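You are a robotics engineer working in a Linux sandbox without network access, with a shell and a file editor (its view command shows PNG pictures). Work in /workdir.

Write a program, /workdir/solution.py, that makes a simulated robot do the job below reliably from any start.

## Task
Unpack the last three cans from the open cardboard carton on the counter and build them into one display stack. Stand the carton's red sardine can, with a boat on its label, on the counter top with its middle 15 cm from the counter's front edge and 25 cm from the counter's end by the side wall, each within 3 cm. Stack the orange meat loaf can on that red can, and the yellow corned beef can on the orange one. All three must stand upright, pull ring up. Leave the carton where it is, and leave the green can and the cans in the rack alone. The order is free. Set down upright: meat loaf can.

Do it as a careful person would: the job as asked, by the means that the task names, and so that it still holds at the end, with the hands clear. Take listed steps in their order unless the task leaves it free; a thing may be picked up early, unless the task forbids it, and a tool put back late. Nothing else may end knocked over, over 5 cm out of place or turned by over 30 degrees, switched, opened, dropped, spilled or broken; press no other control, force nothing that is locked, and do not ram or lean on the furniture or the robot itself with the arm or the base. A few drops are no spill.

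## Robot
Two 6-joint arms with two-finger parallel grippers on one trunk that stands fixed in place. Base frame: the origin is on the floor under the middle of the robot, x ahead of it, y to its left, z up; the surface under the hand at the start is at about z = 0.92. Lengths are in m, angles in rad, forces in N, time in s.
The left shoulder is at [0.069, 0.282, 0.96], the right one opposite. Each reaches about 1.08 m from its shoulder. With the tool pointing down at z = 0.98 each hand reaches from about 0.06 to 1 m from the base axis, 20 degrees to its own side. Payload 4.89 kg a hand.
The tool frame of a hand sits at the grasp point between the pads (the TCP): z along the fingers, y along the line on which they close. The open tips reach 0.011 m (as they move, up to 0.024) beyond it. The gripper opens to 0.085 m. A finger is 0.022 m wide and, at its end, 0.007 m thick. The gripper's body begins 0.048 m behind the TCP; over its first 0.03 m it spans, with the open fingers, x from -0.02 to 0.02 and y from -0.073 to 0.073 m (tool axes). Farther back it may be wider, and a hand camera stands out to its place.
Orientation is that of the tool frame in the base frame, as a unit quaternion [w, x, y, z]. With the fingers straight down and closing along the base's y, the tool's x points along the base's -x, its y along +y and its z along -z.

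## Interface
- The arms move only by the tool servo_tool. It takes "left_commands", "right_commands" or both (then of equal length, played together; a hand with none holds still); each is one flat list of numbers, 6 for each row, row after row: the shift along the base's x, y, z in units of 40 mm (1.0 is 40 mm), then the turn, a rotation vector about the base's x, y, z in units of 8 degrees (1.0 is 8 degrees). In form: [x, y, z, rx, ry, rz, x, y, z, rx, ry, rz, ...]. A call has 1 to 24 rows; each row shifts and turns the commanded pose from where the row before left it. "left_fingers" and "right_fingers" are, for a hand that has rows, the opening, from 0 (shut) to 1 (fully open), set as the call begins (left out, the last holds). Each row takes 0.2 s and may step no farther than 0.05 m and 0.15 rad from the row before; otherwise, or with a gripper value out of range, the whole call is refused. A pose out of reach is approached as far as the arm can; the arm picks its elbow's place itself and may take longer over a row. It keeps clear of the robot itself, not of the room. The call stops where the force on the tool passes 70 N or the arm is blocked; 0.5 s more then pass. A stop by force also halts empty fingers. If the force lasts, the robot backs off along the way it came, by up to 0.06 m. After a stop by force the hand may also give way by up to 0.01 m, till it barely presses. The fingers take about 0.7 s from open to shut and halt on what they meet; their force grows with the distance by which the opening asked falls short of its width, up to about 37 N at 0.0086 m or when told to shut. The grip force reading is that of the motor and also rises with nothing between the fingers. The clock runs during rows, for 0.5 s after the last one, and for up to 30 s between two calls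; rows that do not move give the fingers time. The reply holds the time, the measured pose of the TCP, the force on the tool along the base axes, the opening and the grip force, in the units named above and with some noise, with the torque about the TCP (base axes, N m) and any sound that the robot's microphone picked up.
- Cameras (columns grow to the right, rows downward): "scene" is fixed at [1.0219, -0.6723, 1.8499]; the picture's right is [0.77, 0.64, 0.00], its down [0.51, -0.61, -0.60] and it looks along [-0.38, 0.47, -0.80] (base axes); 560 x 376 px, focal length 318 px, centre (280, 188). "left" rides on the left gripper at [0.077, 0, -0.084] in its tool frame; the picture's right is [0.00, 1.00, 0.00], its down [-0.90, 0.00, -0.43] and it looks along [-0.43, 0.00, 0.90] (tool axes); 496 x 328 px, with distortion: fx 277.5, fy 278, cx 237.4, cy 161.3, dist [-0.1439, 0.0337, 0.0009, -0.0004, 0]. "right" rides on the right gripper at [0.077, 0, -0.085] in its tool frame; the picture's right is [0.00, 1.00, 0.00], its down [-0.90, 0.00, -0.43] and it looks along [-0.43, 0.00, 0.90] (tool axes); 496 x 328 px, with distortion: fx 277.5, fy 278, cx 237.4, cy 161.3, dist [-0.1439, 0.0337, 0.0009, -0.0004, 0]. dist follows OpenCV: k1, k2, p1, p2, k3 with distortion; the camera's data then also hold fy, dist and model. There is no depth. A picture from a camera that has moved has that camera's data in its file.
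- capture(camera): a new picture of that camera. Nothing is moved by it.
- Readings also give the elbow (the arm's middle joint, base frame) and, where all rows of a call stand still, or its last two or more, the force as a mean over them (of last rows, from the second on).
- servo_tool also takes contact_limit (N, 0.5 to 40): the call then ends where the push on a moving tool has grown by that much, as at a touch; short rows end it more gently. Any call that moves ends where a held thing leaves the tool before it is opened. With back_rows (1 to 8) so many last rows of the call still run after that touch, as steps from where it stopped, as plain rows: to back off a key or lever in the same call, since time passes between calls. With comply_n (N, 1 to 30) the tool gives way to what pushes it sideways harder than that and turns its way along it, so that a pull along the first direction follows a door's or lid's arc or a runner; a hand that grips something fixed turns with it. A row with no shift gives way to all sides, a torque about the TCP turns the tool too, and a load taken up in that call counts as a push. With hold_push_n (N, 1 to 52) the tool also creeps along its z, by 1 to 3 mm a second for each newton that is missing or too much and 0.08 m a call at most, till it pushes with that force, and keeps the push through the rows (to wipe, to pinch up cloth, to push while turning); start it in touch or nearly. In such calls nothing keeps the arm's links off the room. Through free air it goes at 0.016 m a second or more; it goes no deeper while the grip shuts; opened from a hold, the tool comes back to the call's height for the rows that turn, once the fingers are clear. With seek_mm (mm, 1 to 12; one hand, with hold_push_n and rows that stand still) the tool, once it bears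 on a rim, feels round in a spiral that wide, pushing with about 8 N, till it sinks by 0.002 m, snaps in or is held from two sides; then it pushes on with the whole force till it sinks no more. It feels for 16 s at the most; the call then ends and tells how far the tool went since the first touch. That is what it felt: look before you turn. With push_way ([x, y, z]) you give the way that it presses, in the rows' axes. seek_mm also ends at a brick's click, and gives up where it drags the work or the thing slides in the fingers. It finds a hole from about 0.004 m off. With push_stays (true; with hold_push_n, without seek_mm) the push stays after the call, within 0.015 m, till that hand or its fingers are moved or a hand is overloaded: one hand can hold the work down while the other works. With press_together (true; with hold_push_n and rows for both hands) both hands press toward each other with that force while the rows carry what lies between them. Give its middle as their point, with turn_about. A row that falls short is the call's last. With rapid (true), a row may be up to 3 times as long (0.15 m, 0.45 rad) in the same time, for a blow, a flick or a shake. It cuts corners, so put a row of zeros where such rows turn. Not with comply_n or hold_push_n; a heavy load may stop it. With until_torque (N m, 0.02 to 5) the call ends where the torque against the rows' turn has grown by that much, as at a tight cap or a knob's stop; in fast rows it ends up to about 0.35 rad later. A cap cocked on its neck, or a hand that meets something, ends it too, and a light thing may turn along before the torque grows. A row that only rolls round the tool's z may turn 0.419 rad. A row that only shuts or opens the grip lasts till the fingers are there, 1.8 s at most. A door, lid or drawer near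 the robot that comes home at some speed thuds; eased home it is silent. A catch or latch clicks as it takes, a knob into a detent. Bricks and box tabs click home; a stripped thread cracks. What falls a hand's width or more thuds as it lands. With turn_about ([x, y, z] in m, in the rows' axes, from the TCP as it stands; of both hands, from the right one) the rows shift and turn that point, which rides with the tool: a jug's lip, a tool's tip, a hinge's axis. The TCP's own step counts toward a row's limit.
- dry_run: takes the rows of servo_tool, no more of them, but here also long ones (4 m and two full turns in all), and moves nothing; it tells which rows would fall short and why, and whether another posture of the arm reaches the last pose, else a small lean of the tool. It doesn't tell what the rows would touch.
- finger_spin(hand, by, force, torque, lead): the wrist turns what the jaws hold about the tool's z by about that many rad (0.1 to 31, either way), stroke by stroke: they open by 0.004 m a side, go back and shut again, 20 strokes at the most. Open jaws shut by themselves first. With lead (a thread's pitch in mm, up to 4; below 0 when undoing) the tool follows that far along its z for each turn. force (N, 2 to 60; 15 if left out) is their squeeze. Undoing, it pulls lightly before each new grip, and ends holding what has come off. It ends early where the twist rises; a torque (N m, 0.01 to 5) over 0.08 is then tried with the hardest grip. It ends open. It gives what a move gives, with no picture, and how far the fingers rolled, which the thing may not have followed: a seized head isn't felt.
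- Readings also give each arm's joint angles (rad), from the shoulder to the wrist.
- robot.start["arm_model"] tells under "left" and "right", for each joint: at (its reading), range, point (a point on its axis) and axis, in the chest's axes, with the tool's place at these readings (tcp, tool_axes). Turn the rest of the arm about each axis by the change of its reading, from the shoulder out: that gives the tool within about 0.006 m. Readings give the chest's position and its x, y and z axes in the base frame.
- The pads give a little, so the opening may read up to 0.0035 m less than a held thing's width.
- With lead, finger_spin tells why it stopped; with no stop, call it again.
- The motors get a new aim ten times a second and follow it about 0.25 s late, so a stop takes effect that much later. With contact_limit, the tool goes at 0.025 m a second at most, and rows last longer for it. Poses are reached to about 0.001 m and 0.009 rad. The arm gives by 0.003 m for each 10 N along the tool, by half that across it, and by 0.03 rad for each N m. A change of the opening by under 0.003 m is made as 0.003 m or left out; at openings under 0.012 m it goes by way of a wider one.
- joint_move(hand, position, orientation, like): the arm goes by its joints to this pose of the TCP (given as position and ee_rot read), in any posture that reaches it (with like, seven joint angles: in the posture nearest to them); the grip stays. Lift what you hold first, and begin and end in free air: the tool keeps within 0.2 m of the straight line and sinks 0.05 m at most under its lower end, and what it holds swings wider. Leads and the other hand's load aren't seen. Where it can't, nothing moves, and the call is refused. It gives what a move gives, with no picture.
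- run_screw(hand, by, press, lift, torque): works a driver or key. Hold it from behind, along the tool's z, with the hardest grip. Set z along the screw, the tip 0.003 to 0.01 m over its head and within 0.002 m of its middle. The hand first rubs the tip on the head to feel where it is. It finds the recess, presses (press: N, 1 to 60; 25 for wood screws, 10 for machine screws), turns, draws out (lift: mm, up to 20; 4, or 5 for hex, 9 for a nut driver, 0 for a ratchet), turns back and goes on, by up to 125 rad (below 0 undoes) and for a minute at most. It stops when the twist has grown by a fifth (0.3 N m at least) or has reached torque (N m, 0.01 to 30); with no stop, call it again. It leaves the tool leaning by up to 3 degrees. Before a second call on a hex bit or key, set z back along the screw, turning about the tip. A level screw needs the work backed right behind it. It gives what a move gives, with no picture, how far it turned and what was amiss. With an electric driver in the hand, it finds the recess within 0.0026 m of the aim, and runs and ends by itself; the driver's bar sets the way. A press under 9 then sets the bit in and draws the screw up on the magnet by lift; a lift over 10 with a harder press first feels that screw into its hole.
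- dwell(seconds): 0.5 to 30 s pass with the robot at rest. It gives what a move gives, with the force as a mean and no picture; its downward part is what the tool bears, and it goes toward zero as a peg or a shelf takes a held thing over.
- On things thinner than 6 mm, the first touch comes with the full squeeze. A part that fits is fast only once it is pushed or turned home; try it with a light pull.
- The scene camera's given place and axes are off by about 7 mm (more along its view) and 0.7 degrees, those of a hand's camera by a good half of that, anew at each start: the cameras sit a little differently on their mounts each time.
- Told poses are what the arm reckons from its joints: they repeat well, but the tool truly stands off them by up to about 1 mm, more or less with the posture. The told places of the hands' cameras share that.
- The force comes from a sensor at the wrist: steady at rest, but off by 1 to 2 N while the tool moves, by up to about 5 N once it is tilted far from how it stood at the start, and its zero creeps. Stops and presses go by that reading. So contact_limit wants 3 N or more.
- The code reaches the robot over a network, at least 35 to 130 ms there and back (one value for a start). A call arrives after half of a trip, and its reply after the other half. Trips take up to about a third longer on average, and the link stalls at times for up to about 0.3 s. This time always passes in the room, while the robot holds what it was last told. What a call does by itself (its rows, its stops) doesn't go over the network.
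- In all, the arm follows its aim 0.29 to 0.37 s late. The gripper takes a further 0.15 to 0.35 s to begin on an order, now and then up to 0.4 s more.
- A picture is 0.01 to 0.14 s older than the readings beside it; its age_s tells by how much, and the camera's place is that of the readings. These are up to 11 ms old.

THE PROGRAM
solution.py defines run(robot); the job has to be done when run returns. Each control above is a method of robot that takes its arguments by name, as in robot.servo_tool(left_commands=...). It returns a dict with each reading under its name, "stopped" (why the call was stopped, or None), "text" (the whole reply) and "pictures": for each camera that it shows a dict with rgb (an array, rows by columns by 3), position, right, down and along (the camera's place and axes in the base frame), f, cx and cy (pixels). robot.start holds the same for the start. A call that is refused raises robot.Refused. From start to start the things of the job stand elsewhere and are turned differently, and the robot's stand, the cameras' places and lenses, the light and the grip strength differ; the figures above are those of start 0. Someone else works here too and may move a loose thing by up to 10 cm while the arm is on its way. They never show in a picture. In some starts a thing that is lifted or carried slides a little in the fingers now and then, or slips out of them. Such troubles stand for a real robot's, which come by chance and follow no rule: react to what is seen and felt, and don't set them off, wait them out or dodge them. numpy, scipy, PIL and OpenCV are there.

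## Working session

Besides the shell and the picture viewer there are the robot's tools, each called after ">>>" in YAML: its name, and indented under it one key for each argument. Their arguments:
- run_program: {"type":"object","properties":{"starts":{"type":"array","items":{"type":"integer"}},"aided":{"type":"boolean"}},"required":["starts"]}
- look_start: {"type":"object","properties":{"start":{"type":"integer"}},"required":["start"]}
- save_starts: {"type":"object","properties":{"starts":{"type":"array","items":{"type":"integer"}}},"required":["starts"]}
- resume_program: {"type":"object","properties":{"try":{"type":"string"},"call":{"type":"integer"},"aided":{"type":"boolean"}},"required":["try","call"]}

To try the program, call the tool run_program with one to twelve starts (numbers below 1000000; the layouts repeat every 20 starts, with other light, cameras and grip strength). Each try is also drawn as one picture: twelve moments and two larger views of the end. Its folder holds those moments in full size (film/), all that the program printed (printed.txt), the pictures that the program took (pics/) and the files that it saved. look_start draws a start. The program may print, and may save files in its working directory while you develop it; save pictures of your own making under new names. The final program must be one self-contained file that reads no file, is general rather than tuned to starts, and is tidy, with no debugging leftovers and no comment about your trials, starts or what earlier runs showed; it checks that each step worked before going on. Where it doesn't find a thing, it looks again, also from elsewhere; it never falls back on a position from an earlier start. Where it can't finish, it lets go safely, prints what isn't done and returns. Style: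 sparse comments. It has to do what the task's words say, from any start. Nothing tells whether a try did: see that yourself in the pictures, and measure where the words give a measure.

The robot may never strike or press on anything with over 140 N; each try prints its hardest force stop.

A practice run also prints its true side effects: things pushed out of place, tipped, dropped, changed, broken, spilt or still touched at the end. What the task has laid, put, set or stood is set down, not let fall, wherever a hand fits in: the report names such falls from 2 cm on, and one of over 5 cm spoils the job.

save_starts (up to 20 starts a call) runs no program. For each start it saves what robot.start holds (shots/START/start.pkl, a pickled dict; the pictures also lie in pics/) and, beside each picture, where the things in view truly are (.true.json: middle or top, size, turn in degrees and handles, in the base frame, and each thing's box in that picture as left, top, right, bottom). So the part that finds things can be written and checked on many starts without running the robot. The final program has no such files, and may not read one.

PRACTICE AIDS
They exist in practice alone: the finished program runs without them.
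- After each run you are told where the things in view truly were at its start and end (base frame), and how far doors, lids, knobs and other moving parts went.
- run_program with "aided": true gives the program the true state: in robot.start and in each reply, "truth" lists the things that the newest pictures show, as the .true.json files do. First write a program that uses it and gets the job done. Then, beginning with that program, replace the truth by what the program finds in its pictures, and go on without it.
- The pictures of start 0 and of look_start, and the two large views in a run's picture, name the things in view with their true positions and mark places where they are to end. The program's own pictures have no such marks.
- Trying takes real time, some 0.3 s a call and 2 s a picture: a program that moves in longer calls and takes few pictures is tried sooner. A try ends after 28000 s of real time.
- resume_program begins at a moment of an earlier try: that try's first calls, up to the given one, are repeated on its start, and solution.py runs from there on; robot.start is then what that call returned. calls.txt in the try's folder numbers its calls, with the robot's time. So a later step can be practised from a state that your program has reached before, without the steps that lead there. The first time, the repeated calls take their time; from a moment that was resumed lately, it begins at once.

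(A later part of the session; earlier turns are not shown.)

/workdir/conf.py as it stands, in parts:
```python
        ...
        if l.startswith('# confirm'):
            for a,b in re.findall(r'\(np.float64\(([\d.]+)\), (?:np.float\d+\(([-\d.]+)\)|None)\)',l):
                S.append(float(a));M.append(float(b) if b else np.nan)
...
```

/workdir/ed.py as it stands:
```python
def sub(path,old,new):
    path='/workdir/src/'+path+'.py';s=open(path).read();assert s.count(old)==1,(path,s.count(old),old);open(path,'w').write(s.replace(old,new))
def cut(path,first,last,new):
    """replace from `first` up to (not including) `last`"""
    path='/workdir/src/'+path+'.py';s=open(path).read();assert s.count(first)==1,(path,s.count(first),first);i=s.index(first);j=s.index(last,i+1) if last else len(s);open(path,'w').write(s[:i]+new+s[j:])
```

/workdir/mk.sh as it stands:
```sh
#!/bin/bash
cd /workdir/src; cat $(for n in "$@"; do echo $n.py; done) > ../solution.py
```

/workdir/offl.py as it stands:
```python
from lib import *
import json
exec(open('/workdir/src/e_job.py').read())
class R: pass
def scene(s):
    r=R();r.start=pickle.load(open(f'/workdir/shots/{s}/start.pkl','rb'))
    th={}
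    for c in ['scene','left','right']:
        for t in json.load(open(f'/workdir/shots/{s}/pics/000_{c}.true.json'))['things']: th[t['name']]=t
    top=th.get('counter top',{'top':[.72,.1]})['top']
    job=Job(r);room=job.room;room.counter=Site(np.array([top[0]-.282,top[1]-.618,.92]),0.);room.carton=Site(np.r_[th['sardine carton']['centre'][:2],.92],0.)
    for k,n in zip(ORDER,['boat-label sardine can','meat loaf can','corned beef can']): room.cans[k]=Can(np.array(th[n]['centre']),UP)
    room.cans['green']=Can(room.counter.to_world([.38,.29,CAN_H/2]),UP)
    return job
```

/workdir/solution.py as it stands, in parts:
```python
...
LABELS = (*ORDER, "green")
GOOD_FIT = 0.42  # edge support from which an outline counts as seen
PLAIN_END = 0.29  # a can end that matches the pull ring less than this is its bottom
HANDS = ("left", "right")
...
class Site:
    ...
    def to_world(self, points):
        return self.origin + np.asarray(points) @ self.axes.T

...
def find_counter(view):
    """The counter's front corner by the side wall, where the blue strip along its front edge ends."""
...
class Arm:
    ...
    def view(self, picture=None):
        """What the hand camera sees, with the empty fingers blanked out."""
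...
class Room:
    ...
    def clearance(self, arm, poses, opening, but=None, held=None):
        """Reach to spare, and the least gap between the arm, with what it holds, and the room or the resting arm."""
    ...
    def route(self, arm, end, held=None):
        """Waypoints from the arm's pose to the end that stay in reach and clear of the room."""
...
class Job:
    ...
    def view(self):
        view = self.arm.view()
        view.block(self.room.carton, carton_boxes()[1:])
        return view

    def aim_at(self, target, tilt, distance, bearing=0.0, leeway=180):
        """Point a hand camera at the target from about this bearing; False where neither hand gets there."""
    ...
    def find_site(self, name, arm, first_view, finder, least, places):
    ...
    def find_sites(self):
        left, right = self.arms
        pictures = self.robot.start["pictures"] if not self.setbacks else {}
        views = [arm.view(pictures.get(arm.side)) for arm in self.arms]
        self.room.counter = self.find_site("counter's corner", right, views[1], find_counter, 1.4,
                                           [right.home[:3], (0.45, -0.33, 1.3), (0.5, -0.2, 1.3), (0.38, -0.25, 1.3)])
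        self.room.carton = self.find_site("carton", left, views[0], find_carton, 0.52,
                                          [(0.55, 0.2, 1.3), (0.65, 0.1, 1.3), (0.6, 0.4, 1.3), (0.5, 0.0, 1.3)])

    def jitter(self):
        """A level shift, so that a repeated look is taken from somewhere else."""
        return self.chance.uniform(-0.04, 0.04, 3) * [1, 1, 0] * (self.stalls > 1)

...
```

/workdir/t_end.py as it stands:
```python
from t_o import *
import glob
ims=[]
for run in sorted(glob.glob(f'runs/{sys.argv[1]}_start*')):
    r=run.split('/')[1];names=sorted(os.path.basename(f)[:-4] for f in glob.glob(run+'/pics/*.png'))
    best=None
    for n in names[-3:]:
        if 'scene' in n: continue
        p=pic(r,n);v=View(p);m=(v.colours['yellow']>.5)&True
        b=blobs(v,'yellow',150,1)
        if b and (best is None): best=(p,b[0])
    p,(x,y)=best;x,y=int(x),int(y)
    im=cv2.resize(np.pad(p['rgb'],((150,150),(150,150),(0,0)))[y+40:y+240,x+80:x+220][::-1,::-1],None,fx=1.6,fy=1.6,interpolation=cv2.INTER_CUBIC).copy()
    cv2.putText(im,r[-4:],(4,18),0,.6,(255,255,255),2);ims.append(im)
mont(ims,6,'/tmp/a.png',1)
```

View /tmp/a.png

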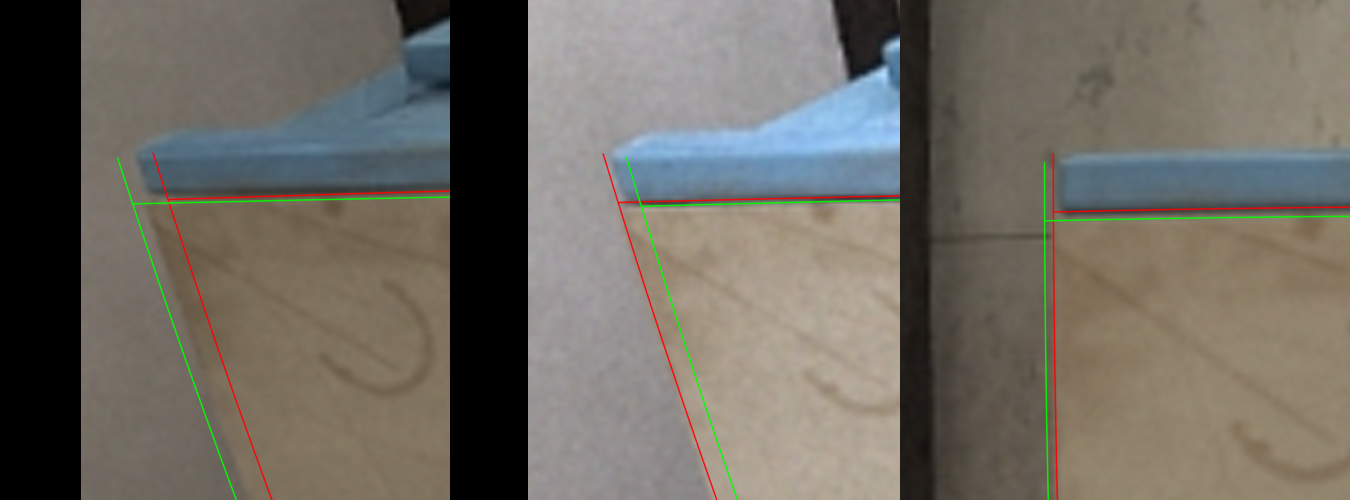

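```bash
cd /workdir && cp solution.py solution_v13.py && python3 - <<'E'
from ed import *
sub('a_head','GOOD_FIT = 0.42  # edge support from which an outline counts as seen\n','GOOD_FIT, CARTON_FIT, CORNER_FIT = 0.42, 0.52, 1.4  # scores from which a can, the carton, the corner count as seen\n')
cut('e_job','        self.room.counter = self.find_site(','    def jitter','''        self.room.counter = self.find_site("counter's corner", right, views[1], find_counter, CORNER_FIT,
                                           [right.home[:3], (0.45, -0.33, 1.3), (0.5, -0.2, 1.3), (0.38, -0.25, 1.3)])
        self.measure_corner()
        self.room.carton = self.find_site("carton", left, views[0], find_carton, CARTON_FIT,
                                          [(0.55, 0.2, 1.3), (0.65, 0.1, 1.3), (0.6, 0.4, 1.3), (0.5, 0.0, 1.3)])
        self.arm = left

    def measure_corner(self):
        """Look at the corner from above, where the camera's own errors matter least."""
        for x, y in ((0.06, 0.1), (0.1, 0.15), (0.04, 0.2)):
            if self.aim_at(self.room.counter.to_world([x, y, 0]), 5, 0.36):
                counter, quality = find_counter(self.arm.view())
                if quality >= CORNER_FIT:
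                    self.room.counter = counter
                    return

''')
E
./mk.sh a_head b_vision c_arm d_plan e_job; awk 'length>120' solution.py; cat > t_corner.py <<'E'
from offl import *
for s in range(16):
    job=scene(s);job.room.carton=None;job.room.cans={};log=[]
    def go(arm,pose):
        for a in job.arms:
            if a is not arm: log.append(job.room.route(a,a.home) is not None)
        w=job.room.route(arm,pose);log.append((arm.side,pose.round(2),len(w),job.room.clearance(arm,pose,.085)));arm.pose=pose;log.append(job.room.route(arm,arm.home) is not None)
    job.go=go;print(s,job.aim_at(job.room.counter.to_world([.06,.1,0]),5,.36),log)
E
python3 t_corner.py | cut -c1-190 | sed 's/np.float64//g'
```

```text
0 True [True, ('right', array([ 0.51, -0.37,  1.17,  0.  , -0.36]), 1, ((0.16455984112865224), (0.06714602884124535))), True]
1 True [True, ('right', array([ 0.46, -0.37,  1.17, -0.  , -0.36]), 1, ((0.1644587191566567), (0.06909618939199322))), True]
2 True [True, ('right', array([ 0.51, -0.37,  1.17,  0.  , -0.36]), 1, ((0.16455967093927346), (0.06708246422948025))), True]
3 True [True, ('right', array([ 0.51, -0.32,  1.17, -0.  , -0.36]), 1, ((0.16178637496621762), (0.05683269412685618))), True]
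4 True [True, ('right', array([ 0.46, -0.32,  1.17,  0.  , -0.36]), 1, ((0.16491875942871084), (0.0575684274895841))), True]
5 True [True, ('right', array([ 0.51, -0.42,  1.17, -0.  , -0.36]), 1, ((0.16387458059522153), (0.07846738583677873))), True]
6 True [True, ('right', array([ 0.51, -0.37,  1.17,  0.  , -0.36]), 1, ((0.1645600714380165), (0.0671186191410619))), True]
7 True [True, ('right', array([ 0.56, -0.37,  1.17,  0.  , -0.36]), 1, ((0.13187684881213202), (0.06562574777940414))), True]
8 True [True, ('right', array([ 0.51, -0.37,  1.17,  0.  , -0.36]), 1, ((0.1645595811771685), (0.06712182429920047))), True]
9 True [True, ('right', array([ 0.51, -0.32,  1.17,  0.  , -0.36]), 1, ((0.16221345414584176), (0.056928973120649456))), True]
10 True [True, ('right', array([ 0.46, -0.42,  1.17, -0.  , -0.36]), 1, ((0.16362664093429458), (0.08176081128652848))), True]
11 True [True, ('right', array([ 0.46, -0.37,  1.17,  0.  , -0.36]), 1, ((0.16446216147640585), (0.06900534931569821))), True]
12 True [True, ('right', array([ 0.51, -0.37,  1.17,  0.  , -0.36]), 1, ((0.1645606417491016), (0.06706758475664334))), True]
13 True [True, ('right', array([ 0.51, -0.42,  1.17, -0.  , -0.36]), 1, ((0.1638728949259357), (0.07844564929308454))), True]
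14 True [True, ('right', array([ 0.51, -0.32,  1.17,  0.  , -0.36]), 1, ((0.16194349692722865), (0.05688694045125328))), True]
15 True [True, ('right', array([ 0.51, -0.37,  1.17, -0.  , -0.36]), 1, ((0.16456171075820494), (0.06713862868856732))), True]
```

>>> run_program:
  starts: [3036,3037,3038,3039,3040,3041,3042,3043,3044,3045,3046,3047]

```text
start 3036: the program ran to its end; ended at 177 s after 77 calls; force stops 0; side effects: none; picture: runs/026_start3036/film.png
truly, at the start (base frame, m): boat-label sardine can middle [0.7, 0.098, 0.968], turned -90.0 degrees; counter top top [0.72, 0.15, 0.92], turned -90.0 degrees; meat loaf can middle [0.64, 0.173, 0.968], turned -90.0 degrees; corned beef can middle [0.7, 0.248, 0.968], turned -90.0 degrees; sardine carton left flap middle [0.67, 0.343, 1.017], turned to 186.0 degrees (shut 0.0, open 194.0); sardine carton front flap middle [0.558, 0.173, 0.983], turned to 248.0 degrees (shut 0.0, open 252.0); sardine carton right flap middle [0.67, 0.002, 1.017], turned to 186.0 degrees (shut 0.0, open 194.0); sardine carton middle [0.67, 0.173, 0.97], turned -90.0 degrees; card drawer middle [0.598, 0.432, 0.848], slid to 0.0 (shut 0.0, open 0.28); sardine carton back flap middle [0.81, 0.173, 1.016], turned to 192.1 degrees (shut 0.0, open 196.0); cloth drawer middle [0.598, -0.141, 0.848], slid to 0.0 (shut 0.0, open 0.28)
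truly, at the end (base frame, m): boat-label sardine can middle [0.589, -0.217, 0.964], turned -120.0 degrees; meat loaf can middle [0.588, -0.218, 1.051], turned -62.0 degrees; corned beef can middle [0.591, -0.218, 1.139], turned -67.0 degrees; sardine carton left flap middle [0.67, 0.343, 1.017], turned to 186.1 degrees (shut 0.0, open 194.0); sardine carton front flap middle [0.559, 0.173, 0.983], turned to 248.0 degrees (shut 0.0, open 252.0)
truly, parts that move: sardine carton left flap turns from 0 (shut) to 194 (open) degrees: 186 at the start, 186 to 186.1 on the way, 186.1 at the end; sardine carton front flap turns from 0 (shut) to 252 (open) degrees: 248 at the start, 248 to 248 on the way, 248 at the end; sardine carton right flap turns from 0 (shut) to 194 (open) degrees: 186 at the start, 186 to 186.1 on the way, 186.1 at the end; card drawer slides from 0 (shut) to 280 (open) mm: 0 at the start, 0 to 0 on the way, 0 at the end; sardine carton back flap turns from 0 (shut) to 196 (open) degrees: 192.1 at the start, 192.1 to 192.1 on the way, 192.1 at the end; cloth drawer slides from 0 (shut) to 280 (open) mm: 0 at the start, 0 to 0 on the way, 0 at the end
Setback: stopped in row 6 (right hand): the held thing left the tool.
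The three cans are stacked.

start 3037: the program ran to its end; ended at 127 s after 59 calls; force stops 0; side effects: none; picture: runs/026_start3037/film.png
truly, at the start (base frame, m): boat-label sardine can middle [0.7, 0.037, 0.968], turned -90.0 degrees; counter top top [0.72, 0.1, 0.92], turned -90.0 degrees; meat loaf can middle [0.64, 0.112, 0.968], turned -90.0 degrees; corned beef can middle [0.7, 0.187, 0.968], turned -90.0 degrees; sardine carton left flap middle [0.67, 0.282, 1.017], turned to 186.0 degrees (shut 0.0, open 194.0); sardine carton front flap middle [0.558, 0.112, 0.983], turned to 248.0 degrees (shut 0.0, open 252.0); sardine carton middle [0.67, 0.112, 0.97], turned -90.0 degrees; sardine carton right flap middle [0.67, -0.059, 1.017], turned to 186.0 degrees (shut 0.0, open 194.0); sardine carton back flap middle [0.81, 0.112, 1.016], turned to 192.1 degrees (shut 0.0, open 196.0); card drawer middle [0.598, 0.382, 0.848], slid to 0.0 (shut 0.0, open 0.28)
truly, at the end (base frame, m): boat-label sardine can middle [0.585, -0.264, 0.964], turned -120.0 degrees; counter top top [0.72, 0.1, 0.92], turned -90.0 degrees; meat loaf can middle [0.582, -0.263, 1.051], turned -90.0 degrees; corned beef can middle [0.581, -0.262, 1.139], turned -50.0 degrees; sardine carton left flap middle [0.67, 0.282, 1.017], turned to 186.0 degrees (shut 0.0, open 194.0)
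truly, parts that move: sardine carton left flap turns from 0 (shut) to 194 (open) degrees: 186 at the start, 186 to 186 on the way, 186 at the end; sardine carton front flap turns from 0 (shut) to 252 (open) degrees: 248 at the start, 248 to 248 on the way, 248 at the end; sardine carton right flap turns from 0 (shut) to 194 (open) degrees: 186 at the start, 186 to 186 on the way, 186 at the end; sardine carton back flap turns from 0 (shut) to 196 (open) degrees: 192.1 at the start, 192.1 to 192.1 on the way, 192.1 at the end; card drawer slides from 0 (shut) to 280 (open) mm: 0 at the start, 0 to 0 on the way, 0 at the end; cloth drawer slides from 0 (shut) to 280 (open) mm: 0 at the start, 0 to 0 on the way, 0 at the end
The three cans are stacked.

start 3038: the program ran to its end; ended at 129 s after 59 calls; force stops 0; side effects: none; picture: runs/026_start3038/film.png
truly, at the start (base frame, m): boat-label sardine can middle [0.7, 0.142, 0.968], turned -90.0 degrees; counter top top [0.72, 0.2, 0.92], turned -90.0 degrees; meat loaf can middle [0.64, 0.217, 0.968], turned -90.0 degrees; corned beef can middle [0.7, 0.292, 0.968], turned -90.0 degrees; sardine carton front flap middle [0.558, 0.217, 0.983], turned to 248.0 degrees (shut 0.0, open 252.0); sardine carton left flap middle [0.67, 0.387, 1.017], turned to 186.0 degrees (shut 0.0, open 194.0); sardine carton right flap middle [0.67, 0.046, 1.017], turned to 186.0 degrees (shut 0.0, open 194.0)
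truly, at the end (base frame, m): boat-label sardine can middle [0.587, -0.166, 0.964], turned -110.0 degrees; counter top top [0.72, 0.2, 0.92], turned -90.0 degrees; meat loaf can middle [0.587, -0.166, 1.051], turned -90.0 degrees; corned beef can middle [0.587, -0.165, 1.139], turned -60.0 degrees; sardine carton left flap middle [0.67, 0.388, 1.017], turned to 186.0 degrees (shut 0.0, open 194.0); sardine carton front flap middle [0.558, 0.217, 0.983], turned to 248.0 degrees (shut 0.0, open 252.0)
truly, parts that move: sardine carton front flap turns from 0 (shut) to 252 (open) degrees: 248 at the start, 248 to 248 on the way, 248 at the end; sardine carton left flap turns from 0 (shut) to 194 (open) degrees: 186 at the start, 186 to 186 on the way, 186 at the end; sardine carton right flap turns from 0 (shut) to 194 (open) degrees: 186 at the start, 186 to 186 on the way, 186 at the end; cloth drawer slides from 0 (shut) to 280 (open) mm: 0 at the start, 0 to 0 on the way, 0 at the end; sardine carton back flap turns from 0 (shut) to 196 (open) degrees: 192.1 at the start, 192.1 to 192.1 on the way, 192.1 at the end; card drawer slides from 0 (shut) to 280 (open) mm: 0 at the start, 0 to 0 on the way, 0 at the end
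The three cans are stacked.

start 3039: the program ran to its end; ended at 131 s after 61 calls; force stops 0; side effects: none; picture: runs/026_start3039/film.png
truly, at the start (base frame, m): boat-label sardine can middle [0.7, 0.096, 0.968], turned -90.0 degrees; counter top top [0.72, 0.15, 0.92], turned -90.0 degrees; meat loaf can middle [0.64, 0.171, 0.968], turned -90.0 degrees; corned beef can middle [0.7, 0.246, 0.968], turned -90.0 degrees; sardine carton front flap middle [0.558, 0.171, 0.983], turned to 248.0 degrees (shut 0.0, open 252.0); sardine carton left flap middle [0.67, 0.341, 1.017], turned to 186.0 degrees (shut 0.0, open 194.0); sardine carton middle [0.67, 0.171, 0.97], turned -90.0 degrees; sardine carton right flap middle [0.67, 0.0, 1.017], turned to 186.0 degrees (shut 0.0, open 194.0); sardine carton back flap middle [0.81, 0.171, 1.016], turned to 192.1 degrees (shut 0.0, open 196.0); card drawer middle [0.598, 0.432, 0.848], slid to 0.0 (shut 0.0, open 0.28); cloth drawer middle [0.598, -0.141, 0.848], slid to 0.0 (shut 0.0, open 0.28)
truly, at the end (base frame, m): boat-label sardine can middle [0.586, -0.214, 0.964], turned -120.0 degrees; counter top top [0.72, 0.15, 0.92], turned -90.0 degrees; meat loaf can middle [0.587, -0.216, 1.051], turned -60.0 degrees; corned beef can middle [0.589, -0.216, 1.139], turned -60.0 degrees; sardine carton left flap middle [0.67, 0.341, 1.017], turned to 186.0 degrees (shut 0.0, open 194.0); sardine carton front flap middle [0.559, 0.171, 0.983], turned to 248.0 degrees (shut 0.0, open 252.0)
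truly, parts that move: sardine carton front flap turns from 0 (shut) to 252 (open) degrees: 248 at the start, 248 to 248 on the way, 248 at the end; sardine carton left flap turns from 0 (shut) to 194 (open) degrees: 186 at the start, 186 to 186 on the way, 186 at the end; sardine carton right flap turns from 0 (shut) to 194 (open) degrees: 186 at the start, 186 to 186 on the way, 186 at the end; sardine carton back flap turns from 0 (shut) to 196 (open) degrees: 192.1 at the start, 192.1 to 192.1 on the way, 192.1 at the end; card drawer slides from 0 (shut) to 280 (open) mm: 0 at the start, 0 to 0 on the way, 0 at the end; cloth drawer slides from 0 (shut) to 280 (open) mm: 0 at the start, 0 to 0 on the way, 0 at the end
The three cans are stacked.

start 3040: the program ran to its end; ended at 127 s after 61 calls; force stops 0; side effects: none; picture: runs/026_start3040/film.png
truly, at the start (base frame, m): boat-label sardine can middle [0.708, 0.075, 0.968], turned -90.0 degrees; counter top top [0.72, 0.15, 0.92], turned -90.0 degrees; meat loaf can middle [0.648, 0.15, 0.968], turned -90.0 degrees; corned beef can middle [0.708, 0.225, 0.968], turned -90.0 degrees; sardine carton front flap middle [0.566, 0.15, 0.983], turned to 248.0 degrees (shut 0.0, open 252.0); sardine carton left flap middle [0.678, 0.32, 1.017], turned to 186.0 degrees (shut 0.0, open 194.0); sardine carton right flap middle [0.678, -0.021, 1.017], turned to 186.0 degrees (shut 0.0, open 194.0); sardine carton middle [0.678, 0.15, 0.97], turned -90.0 degrees; sardine carton back flap middle [0.818, 0.15, 1.016], turned to 192.1 degrees (shut 0.0, open 196.0); cloth drawer middle [0.598, -0.141, 0.848], slid to 0.0 (shut 0.0, open 0.28); card drawer middle [0.598, 0.432, 0.848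], slid to 0.0 (shut 0.0, open 0.28); fish-label sardine can middle [0.828, -0.18, 0.964], turned -90.0 degrees
truly, at the end (base frame, m): boat-label sardine can middle [0.587, -0.22, 0.964], turned -120.0 degrees; counter top top [0.72, 0.15, 0.92], turned -90.0 degrees; meat loaf can middle [0.588, -0.221, 1.051], turned -60.0 degrees; corned beef can middle [0.589, -0.22, 1.139], turned -60.0 degrees; sardine carton left flap middle [0.678, 0.32, 1.017], turned to 186.0 degrees (shut 0.0, open 194.0); sardine carton front flap middle [0.567, 0.15, 0.983], turned to 248.0 degrees (shut 0.0, open 252.0)
truly, parts that move: sardine carton front flap turns from 0 (shut) to 252 (open) degrees: 248 at the start, 248 to 248 on the way, 248 at the end; sardine carton left flap turns from 0 (shut) to 194 (open) degrees: 186 at the start, 186 to 186 on the way, 186 at the end; sardine carton right flap turns from 0 (shut) to 194 (open) degrees: 186 at the start, 186 to 186 on the way, 186 at the end; sardine carton back flap turns from 0 (shut) to 196 (open) degrees: 192.1 at the start, 192.1 to 192.1 on the way, 192.1 at the end; cloth drawer slides from 0 (shut) to 280 (open) mm: 0 at the start, 0 to 0 on the way, 0 at the end; card drawer slides from 0 (shut) to 280 (open) mm: 0 at the start, 0 to 0 on the way, 0 at the end
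The three cans are stacked.

start 3041: the program ran to its end; ended at 132 s after 61 calls; force stops 0; side effects: none; picture: runs/026_start3041/film.png
truly, at the start (base frame, m): boat-label sardine can middle [0.65, 0.093, 0.968], turned -90.0 degrees; counter top top [0.67, 0.15, 0.92], turned -90.0 degrees; meat loaf can middle [0.59, 0.168, 0.968], turned -90.0 degrees; corned beef can middle [0.65, 0.243, 0.968], turned -90.0 degrees; sardine carton left flap middle [0.62, 0.338, 1.017], turned to 186.0 degrees (shut 0.0, open 194.0); sardine carton front flap middle [0.508, 0.168, 0.983], turned to 248.0 degrees (shut 0.0, open 252.0); sardine carton right flap middle [0.62, -0.003, 1.017], turned to 186.0 degrees (shut 0.0, open 194.0); sardine carton middle [0.62, 0.168, 0.97], turned -90.0 degrees; sardine carton back flap middle [0.76, 0.168, 1.016], turned to 192.1 degrees (shut 0.0, open 196.0); card drawer middle [0.548, 0.432, 0.848], slid to 0.0 (shut 0.0, open 0.28); cloth drawer middle [0.548, -0.141, 0.848], slid to 0.0 (shut 0.0, open 0.28)
truly, at the end (base frame, m): boat-label sardine can middle [0.539, -0.216, 0.964], turned -110.0 degrees; counter top top [0.67, 0.15, 0.92], turned -90.0 degrees; meat loaf can middle [0.539, -0.219, 1.051], turned -70.0 degrees; corned beef can middle [0.539, -0.22, 1.139], turned -61.0 degrees; sardine carton left flap middle [0.62, 0.338, 1.017], turned to 186.0 degrees (shut 0.0, open 194.0); sardine carton front flap middle [0.509, 0.168, 0.983], turned to 248.0 degrees (shut 0.0, open 252.0)
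truly, parts that move: sardine carton left flap turns from 0 (shut) to 194 (open) degrees: 186 at the start, 186 to 186 on the way, 186 at the end; sardine carton front flap turns from 0 (shut) to 252 (open) degrees: 248 at the start, 248 to 248 on the way, 248 at the end; sardine carton right flap turns from 0 (shut) to 194 (open) degrees: 186 at the start, 186 to 186 on the way, 186 at the end; sardine carton back flap turns from 0 (shut) to 196 (open) degrees: 192.1 at the start, 192.1 to 192.1 on the way, 192.1 at the end; card drawer slides from 0 (shut) to 280 (open) mm: 0 at the start, 0 to 0 on the way, 0 at the end; cloth drawer slides from 0 (shut) to 280 (open) mm: 0 at the start, 0 to 0 on the way, 0 at the end
The three cans are stacked.

start 3042: the program ran to its end; ended at 124 s after 59 calls; force stops 0; side effects: none; picture: runs/026_start3042/film.png
truly, at the start (base frame, m): boat-label sardine can middle [0.7, 0.084, 0.968], turned -90.0 degrees; counter top top [0.72, 0.15, 0.92], turned -90.0 degrees; meat loaf can middle [0.64, 0.159, 0.968], turned -90.0 degrees; corned beef can middle [0.7, 0.234, 0.968], turned -90.0 degrees; sardine carton front flap middle [0.558, 0.159, 0.983], turned to 248.0 degrees (shut 0.0, open 252.0); sardine carton left flap middle [0.67, 0.329, 1.017], turned to 186.0 degrees (shut 0.0, open 194.0); sardine carton right flap middle [0.67, -0.012, 1.017], turned to 186.0 degrees (shut 0.0, open 194.0); sardine carton middle [0.67, 0.159, 0.97], turned -90.0 degrees
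truly, at the end (base frame, m): boat-label sardine can middle [0.586, -0.217, 0.964], turned -119.0 degrees; counter top top [0.72, 0.15, 0.92], turned -90.0 degrees; meat loaf can middle [0.588, -0.219, 1.051], turned -60.0 degrees; corned beef can middle [0.587, -0.217, 1.139], turned -60.0 degrees; sardine carton left flap middle [0.67, 0.329, 1.017], turned to 186.0 degrees (shut 0.0, open 194.0); sardine carton front flap middle [0.559, 0.159, 0.983], turned to 248.0 degrees (shut 0.0, open 252.0)
truly, parts that move: sardine carton front flap turns from 0 (shut) to 252 (open) degrees: 248 at the start, 248 to 248 on the way, 248 at the end; sardine carton left flap turns from 0 (shut) to 194 (open) degrees: 186 at the start, 186 to 186 on the way, 186 at the end; sardine carton right flap turns from 0 (shut) to 194 (open) degrees: 186 at the start, 186 to 186 on the way, 186 at the end; cloth drawer slides from 0 (shut) to 280 (open) mm: 0 at the start, 0 to 0 on the way, 0 at the end; sardine carton back flap turns from 0 (shut) to 196 (open) degrees: 192.1 at the start, 192.1 to 192.1 on the way, 192.1 at the end; card drawer slides from 0 (shut) to 280 (open) mm: 0 at the start, 0 to 0 on the way, 0 at the end
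The three cans are stacked.

start 3043: the program ran to its end; ended at 133 s after 59 calls; force stops 0; side effects: none; picture: runs/026_start3043/film.png
truly, at the start (base frame, m): boat-label sardine can middle [0.7, 0.143, 0.968], turned -90.0 degrees; counter top top [0.72, 0.2, 0.92], turned -90.0 degrees; meat loaf can middle [0.64, 0.218, 0.968], turned -90.0 degrees; corned beef can middle [0.7, 0.293, 0.968], turned -90.0 degrees; sardine carton front flap middle [0.558, 0.218, 0.983], turned to 248.0 degrees (shut 0.0, open 252.0); sardine carton left flap middle [0.67, 0.388, 1.017], turned to 186.0 degrees (shut 0.0, open 194.0); sardine carton right flap middle [0.67, 0.047, 1.017], turned to 186.0 degrees (shut 0.0, open 194.0); sardine carton middle [0.67, 0.218, 0.97], turned -90.0 degrees
truly, at the end (base frame, m): boat-label sardine can middle [0.586, -0.168, 0.964], turned -100.0 degrees; counter top top [0.72, 0.2, 0.92], turned -90.0 degrees; meat loaf can middle [0.585, -0.17, 1.051], turned -70.0 degrees; corned beef can middle [0.585, -0.169, 1.139], turned -140.0 degrees; sardine carton left flap middle [0.67, 0.388, 1.017], turned to 186.0 degrees (shut 0.0, open 194.0); sardine carton front flap middle [0.558, 0.218, 0.983], turned to 248.0 degrees (shut 0.0, open 252.0)
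truly, parts that move: sardine carton front flap turns from 0 (shut) to 252 (open) degrees: 248 at the start, 248 to 248 on the way, 248 at the end; sardine carton left flap turns from 0 (shut) to 194 (open) degrees: 186 at the start, 186 to 186 on the way, 186 at the end; sardine carton right flap turns from 0 (shut) to 194 (open) degrees: 186 at the start, 186 to 186 on the way, 186 at the end; cloth drawer slides from 0 (shut) to 280 (open) mm: 0 at the start, 0 to 0 on the way, 0 at the end; sardine carton back flap turns from 0 (shut) to 196 (open) degrees: 192.1 at the start, 192.1 to 192.1 on the way, 192.1 at the end; card drawer slides from 0 (shut) to 280 (open) mm: 0 at the start, 0 to 0 on the way, 0 at the end
The three cans are stacked.

start 3044: the program ran to its end; ended at 164 s after 75 calls; force stops 0; side effects: none; picture: runs/026_start3044/film.png
truly, at the start (base frame, m): boat-label sardine can middle [0.65, 0.137, 0.968], turned -90.0 degrees; counter top top [0.67, 0.2, 0.92], turned -90.0 degrees; meat loaf can middle [0.59, 0.212, 0.968], turned -90.0 degrees; corned beef can middle [0.65, 0.287, 0.968], turned -90.0 degrees; sardine carton left flap middle [0.62, 0.382, 1.017], turned to 186.0 degrees (shut 0.0, open 194.0); sardine carton front flap middle [0.508, 0.212, 0.983], turned to 248.0 degrees (shut 0.0, open 252.0); sardine carton right flap middle [0.62, 0.041, 1.017], turned to 186.0 degrees (shut 0.0, open 194.0); sardine carton middle [0.62, 0.212, 0.97], turned -90.0 degrees; sardine carton back flap middle [0.76, 0.212, 1.016], turned to 192.1 degrees (shut 0.0, open 196.0); card drawer middle [0.548, 0.482, 0.848], slid to 0.0 (shut 0.0, open 0.28)
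truly, at the end (base frame, m): boat-label sardine can middle [0.541, -0.164, 0.964], turned -82.0 degrees; counter top top [0.67, 0.2, 0.92], turned -90.0 degrees; meat loaf can middle [0.541, -0.167, 1.051], turned -67.0 degrees; corned beef can middle [0.543, -0.167, 1.139], turned -61.0 degrees; sardine carton left flap middle [0.62, 0.382, 1.017], turned to 186.0 degrees (shut 0.0, open 194.0); sardine carton front flap middle [0.509, 0.212, 0.983], turned to 248.0 degrees (shut 0.0, open 252.0); sardine carton middle [0.62, 0.212, 0.97], turned -90.0 degrees
truly, parts that move: sardine carton left flap turns from 0 (shut) to 194 (open) degrees: 186 at the start, 186 to 186 on the way, 186 at the end; sardine carton front flap turns from 0 (shut) to 252 (open) degrees: 248 at the start, 248 to 248 on the way, 248 at the end; sardine carton right flap turns from 0 (shut) to 194 (open) degrees: 186 at the start, 186 to 186 on the way, 186 at the end; sardine carton back flap turns from 0 (shut) to 196 (open) degrees: 192.1 at the start, 192.1 to 192.1 on the way, 192.1 at the end; card drawer slides from 0 (shut) to 280 (open) mm: 0 at the start, 0 to 0 on the way, 0 at the end; cloth drawer slides from 0 (shut) to 280 (open) mm: 0 at the start, 0 to 0 on the way, 0 at the end
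Setback: stopped in row 15 (left hand): the held thing left the tool.
The three cans are stacked.

start 3045: the program ran to its end; ended at 182 s after 78 calls; force stops 0; side effects: none; picture: runs/026_start3045/film.png
truly, at the start (base frame, m): boat-label sardine can middle [0.71, 0.025, 0.968], turned -90.0 degrees; counter top top [0.72, 0.1, 0.92], turned -90.0 degrees; meat loaf can middle [0.65, 0.1, 0.968], turned -90.0 degrees; corned beef can middle [0.71, 0.175, 0.968], turned -90.0 degrees; sardine carton left flap middle [0.68, 0.271, 1.017], turned to 186.0 degrees (shut 0.0, open 194.0); sardine carton front flap middle [0.568, 0.1, 0.983], turned to 248.0 degrees (shut 0.0, open 252.0); sardine carton middle [0.68, 0.1, 0.97], turned -90.0 degrees; sardine carton back flap middle [0.82, 0.1, 1.016], turned to 192.1 degrees (shut 0.0, open 196.0); sardine carton right flap middle [0.68, -0.071, 1.017], turned to 186.0 degrees (shut 0.0, open 194.0); card drawer middle [0.598, 0.382, 0.848], slid to 0.0 (shut 0.0, open 0.28)
truly, at the end (base frame, m): boat-label sardine can middle [0.586, -0.268, 0.964], turned -118.0 degrees; counter top top [0.72, 0.1, 0.92], turned -90.0 degrees; meat loaf can middle [0.583, -0.269, 1.051], turned -86.0 degrees; corned beef can middle [0.583, -0.274, 1.139], turned -55.0 degrees; sardine carton left flap middle [0.68, 0.271, 1.017], turned to 186.1 degrees (shut 0.0, open 194.0)
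truly, parts that move: sardine carton left flap turns from 0 (shut) to 194 (open) degrees: 186 at the start, 186 to 186.1 on the way, 186.1 at the end; sardine carton front flap turns from 0 (shut) to 252 (open) degrees: 248 at the start, 248 to 248 on the way, 248 at the end; sardine carton back flap turns from 0 (shut) to 196 (open) degrees: 192.1 at the start, 192.1 to 192.1 on the way, 192.1 at the end; sardine carton right flap turns from 0 (shut) to 194 (open) degrees: 186 at the start, 186 to 186.1 on the way, 186.1 at the end; card drawer slides from 0 (shut) to 280 (open) mm: 0 at the start, 0 to 0 on the way, 0 at the end; cloth drawer slides from 0 (shut) to 280 (open) mm: 0 at the start, 0 to 0 on the way, 0 at the end
Setback: stopped in row 5 (right hand): the held thing left the tool.
The three cans are stacked.

start 3046: the program ran to its end; ended at 129 s after 59 calls; force stops 0; side effects: none; picture: runs/026_start3046/film.png
truly, at the start (base frame, m): boat-label sardine can middle [0.7, 0.094, 0.968], turned -90.0 degrees; counter top top [0.72, 0.15, 0.92], turned -90.0 degrees; meat loaf can middle [0.64, 0.169, 0.968], turned -90.0 degrees; corned beef can middle [0.7, 0.244, 0.968], turned -90.0 degrees; sardine carton front flap middle [0.558, 0.169, 0.983], turned to 248.0 degrees (shut 0.0, open 252.0); sardine carton left flap middle [0.67, 0.339, 1.017], turned to 186.0 degrees (shut 0.0, open 194.0); sardine carton right flap middle [0.67, -0.002, 1.017], turned to 186.0 degrees (shut 0.0, open 194.0); sardine carton middle [0.67, 0.169, 0.97], turned -90.0 degrees; cloth drawer middle [0.598, -0.141, 0.848], slid to 0.0 (shut 0.0, open 0.28); sardine carton back flap middle [0.81, 0.169, 1.016], turned to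 192.1 degrees (shut 0.0, open 196.0); card drawer middle [0.598, 0.432, 0.848], slid to 0.0 (shut 0.0, open 0.28)
truly, at the end (base frame, m): boat-label sardine can middle [0.59, -0.212, 0.964], turned -118.0 degrees; counter top top [0.72, 0.15, 0.92], turned -90.0 degrees; meat loaf can middle [0.59, -0.213, 1.051], turned -52.0 degrees; corned beef can middle [0.594, -0.216, 1.139], turned -57.0 degrees; sardine carton left flap middle [0.67, 0.339, 1.017], turned to 186.0 degrees (shut 0.0, open 194.0); sardine carton front flap middle [0.558, 0.169, 0.983], turned to 248.0 degrees (shut 0.0, open 252.0)
truly, parts that move: sardine carton front flap turns from 0 (shut) to 252 (open) degrees: 248 at the start, 248 to 248 on the way, 248 at the end; sardine carton left flap turns from 0 (shut) to 194 (open) degrees: 186 at the start, 186 to 186 on the way, 186 at the end; sardine carton right flap turns from 0 (shut) to 194 (open) degrees: 186 at the start, 186 to 186 on the way, 186 at the end; cloth drawer slides from 0 (shut) to 280 (open) mm: 0 at the start, 0 to 0 on the way, 0 at the end; sardine carton back flap turns from 0 (shut) to 196 (open) degrees: 192.1 at the start, 192.1 to 192.1 on the way, 192.1 at the end; card drawer slides from 0 (shut) to 280 (open) mm: 0 at the start, 0 to 0 on the way, 0 at the end
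The three cans are stacked.

start 3047: the program ran to its end; ended at 130 s after 59 calls; force stops 0; side effects: none; picture: runs/026_start3047/film.png
truly, at the start (base frame, m): boat-label sardine can middle [0.75, 0.097, 0.968], turned -90.0 degrees; counter top top [0.77, 0.15, 0.92], turned -90.0 degrees; meat loaf can middle [0.69, 0.172, 0.968], turned -90.0 degrees; corned beef can middle [0.75, 0.247, 0.968], turned -90.0 degrees; sardine carton front flap middle [0.608, 0.172, 0.983], turned to 248.0 degrees (shut 0.0, open 252.0); sardine carton left flap middle [0.72, 0.343, 1.017], turned to 186.0 degrees (shut 0.0, open 194.0); sardine carton middle [0.72, 0.172, 0.97], turned -90.0 degrees; sardine carton right flap middle [0.72, 0.001, 1.017], turned to 186.0 degrees (shut 0.0, open 194.0)
truly, at the end (base frame, m): boat-label sardine can middle [0.637, -0.215, 0.964], turned -100.0 degrees; counter top top [0.77, 0.15, 0.92], turned -90.0 degrees; meat loaf can middle [0.639, -0.216, 1.051], turned -50.0 degrees; corned beef can middle [0.64, -0.215, 1.139], turned -60.0 degrees; sardine carton left flap middle [0.72, 0.343, 1.017], turned to 186.0 degrees (shut 0.0, open 194.0); sardine carton front flap middle [0.608, 0.172, 0.983], turned to 248.0 degrees (shut 0.0, open 252.0)
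truly, parts that move: sardine carton front flap turns from 0 (shut) to 252 (open) degrees: 248 at the start, 248 to 248 on the way, 248 at the end; sardine carton left flap turns from 0 (shut) to 194 (open) degrees: 186 at the start, 186 to 186 on the way, 186 at the end; sardine carton right flap turns from 0 (shut) to 194 (open) degrees: 186 at the start, 186 to 186 on the way, 186 at the end; cloth drawer slides from 0 (shut) to 280 (open) mm: 0 at the start, 0 to 0 on the way, 0 at the end; sardine carton back flap turns from 0 (shut) to 196 (open) degrees: 192.1 at the start, 192.1 to 192.1 on the way, 192.1 at the end; card drawer slides from 0 (shut) to 280 (open) mm: 0 at the start, 0 to 0 on the way, 0 at the end
The three cans are stacked.
```

```bash
cd /workdir && python3 t_end.py 026; cmp solution.py runs/026_start3047/solution.py && echo same; wc -l solution.py; grep -n "truth\|open(\|pickle\|import \|#" solution.py; grep -c Setback runs/024_*/printed.txt runs/025_*/printed.txt runs/021_*/printed.txt | awk -F: '{s+=$2} END {print s}'; cat runs/02[145]_*/printed.txt | grep -c "left the tool"; cat runs/02[145]_*/printed.txt | grep -v "left the tool" | sort | uniq -c
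```

```text
same
1381 solution.py
2:from dataclasses import dataclass
4:import cv2
5:import numpy as np
6:from scipy.spatial.transform import Rotation
17:GOOD_FIT, CARTON_FIT, CORNER_FIT = 0.42, 0.52, 1.4  # scores from which a can, the carton, the corner count as seen
18:PLAIN_END = 0.29  # a can end that matches the pull ring less than this is its bottom
93:# Vision. Things are found by laying their outlines over the pictures and keeping the pose that fits best.
127:        glare = 16 * ramp(smooth[..., 0], 230, 250)  # overexposed orange looks yellower
495:# Arms. A pose is (x, y, z, yaw, pitch): the hand camera faces along yaw, and pitch swings the fingers that way.
670:# Planning
956:# The job
981:    # Moving and looking
1109:    # What to do next
1183:    # Handling
37
34
      1 Setback: stopped in row 15 (right hand): the force on the tool changed by as much as was asked.
      1 Setback: the orange can was not found.
      1 Setback: the stack is not as it should be.
     36 The three cans are stacked.
```

View /tmp/a.png

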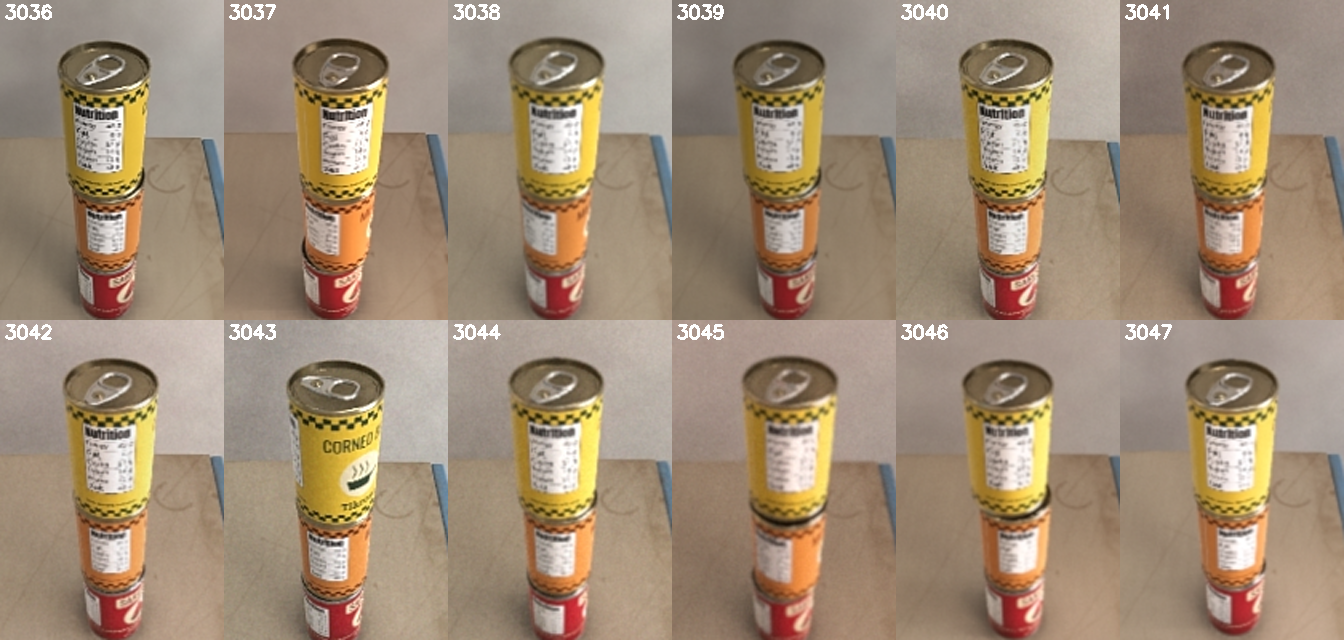

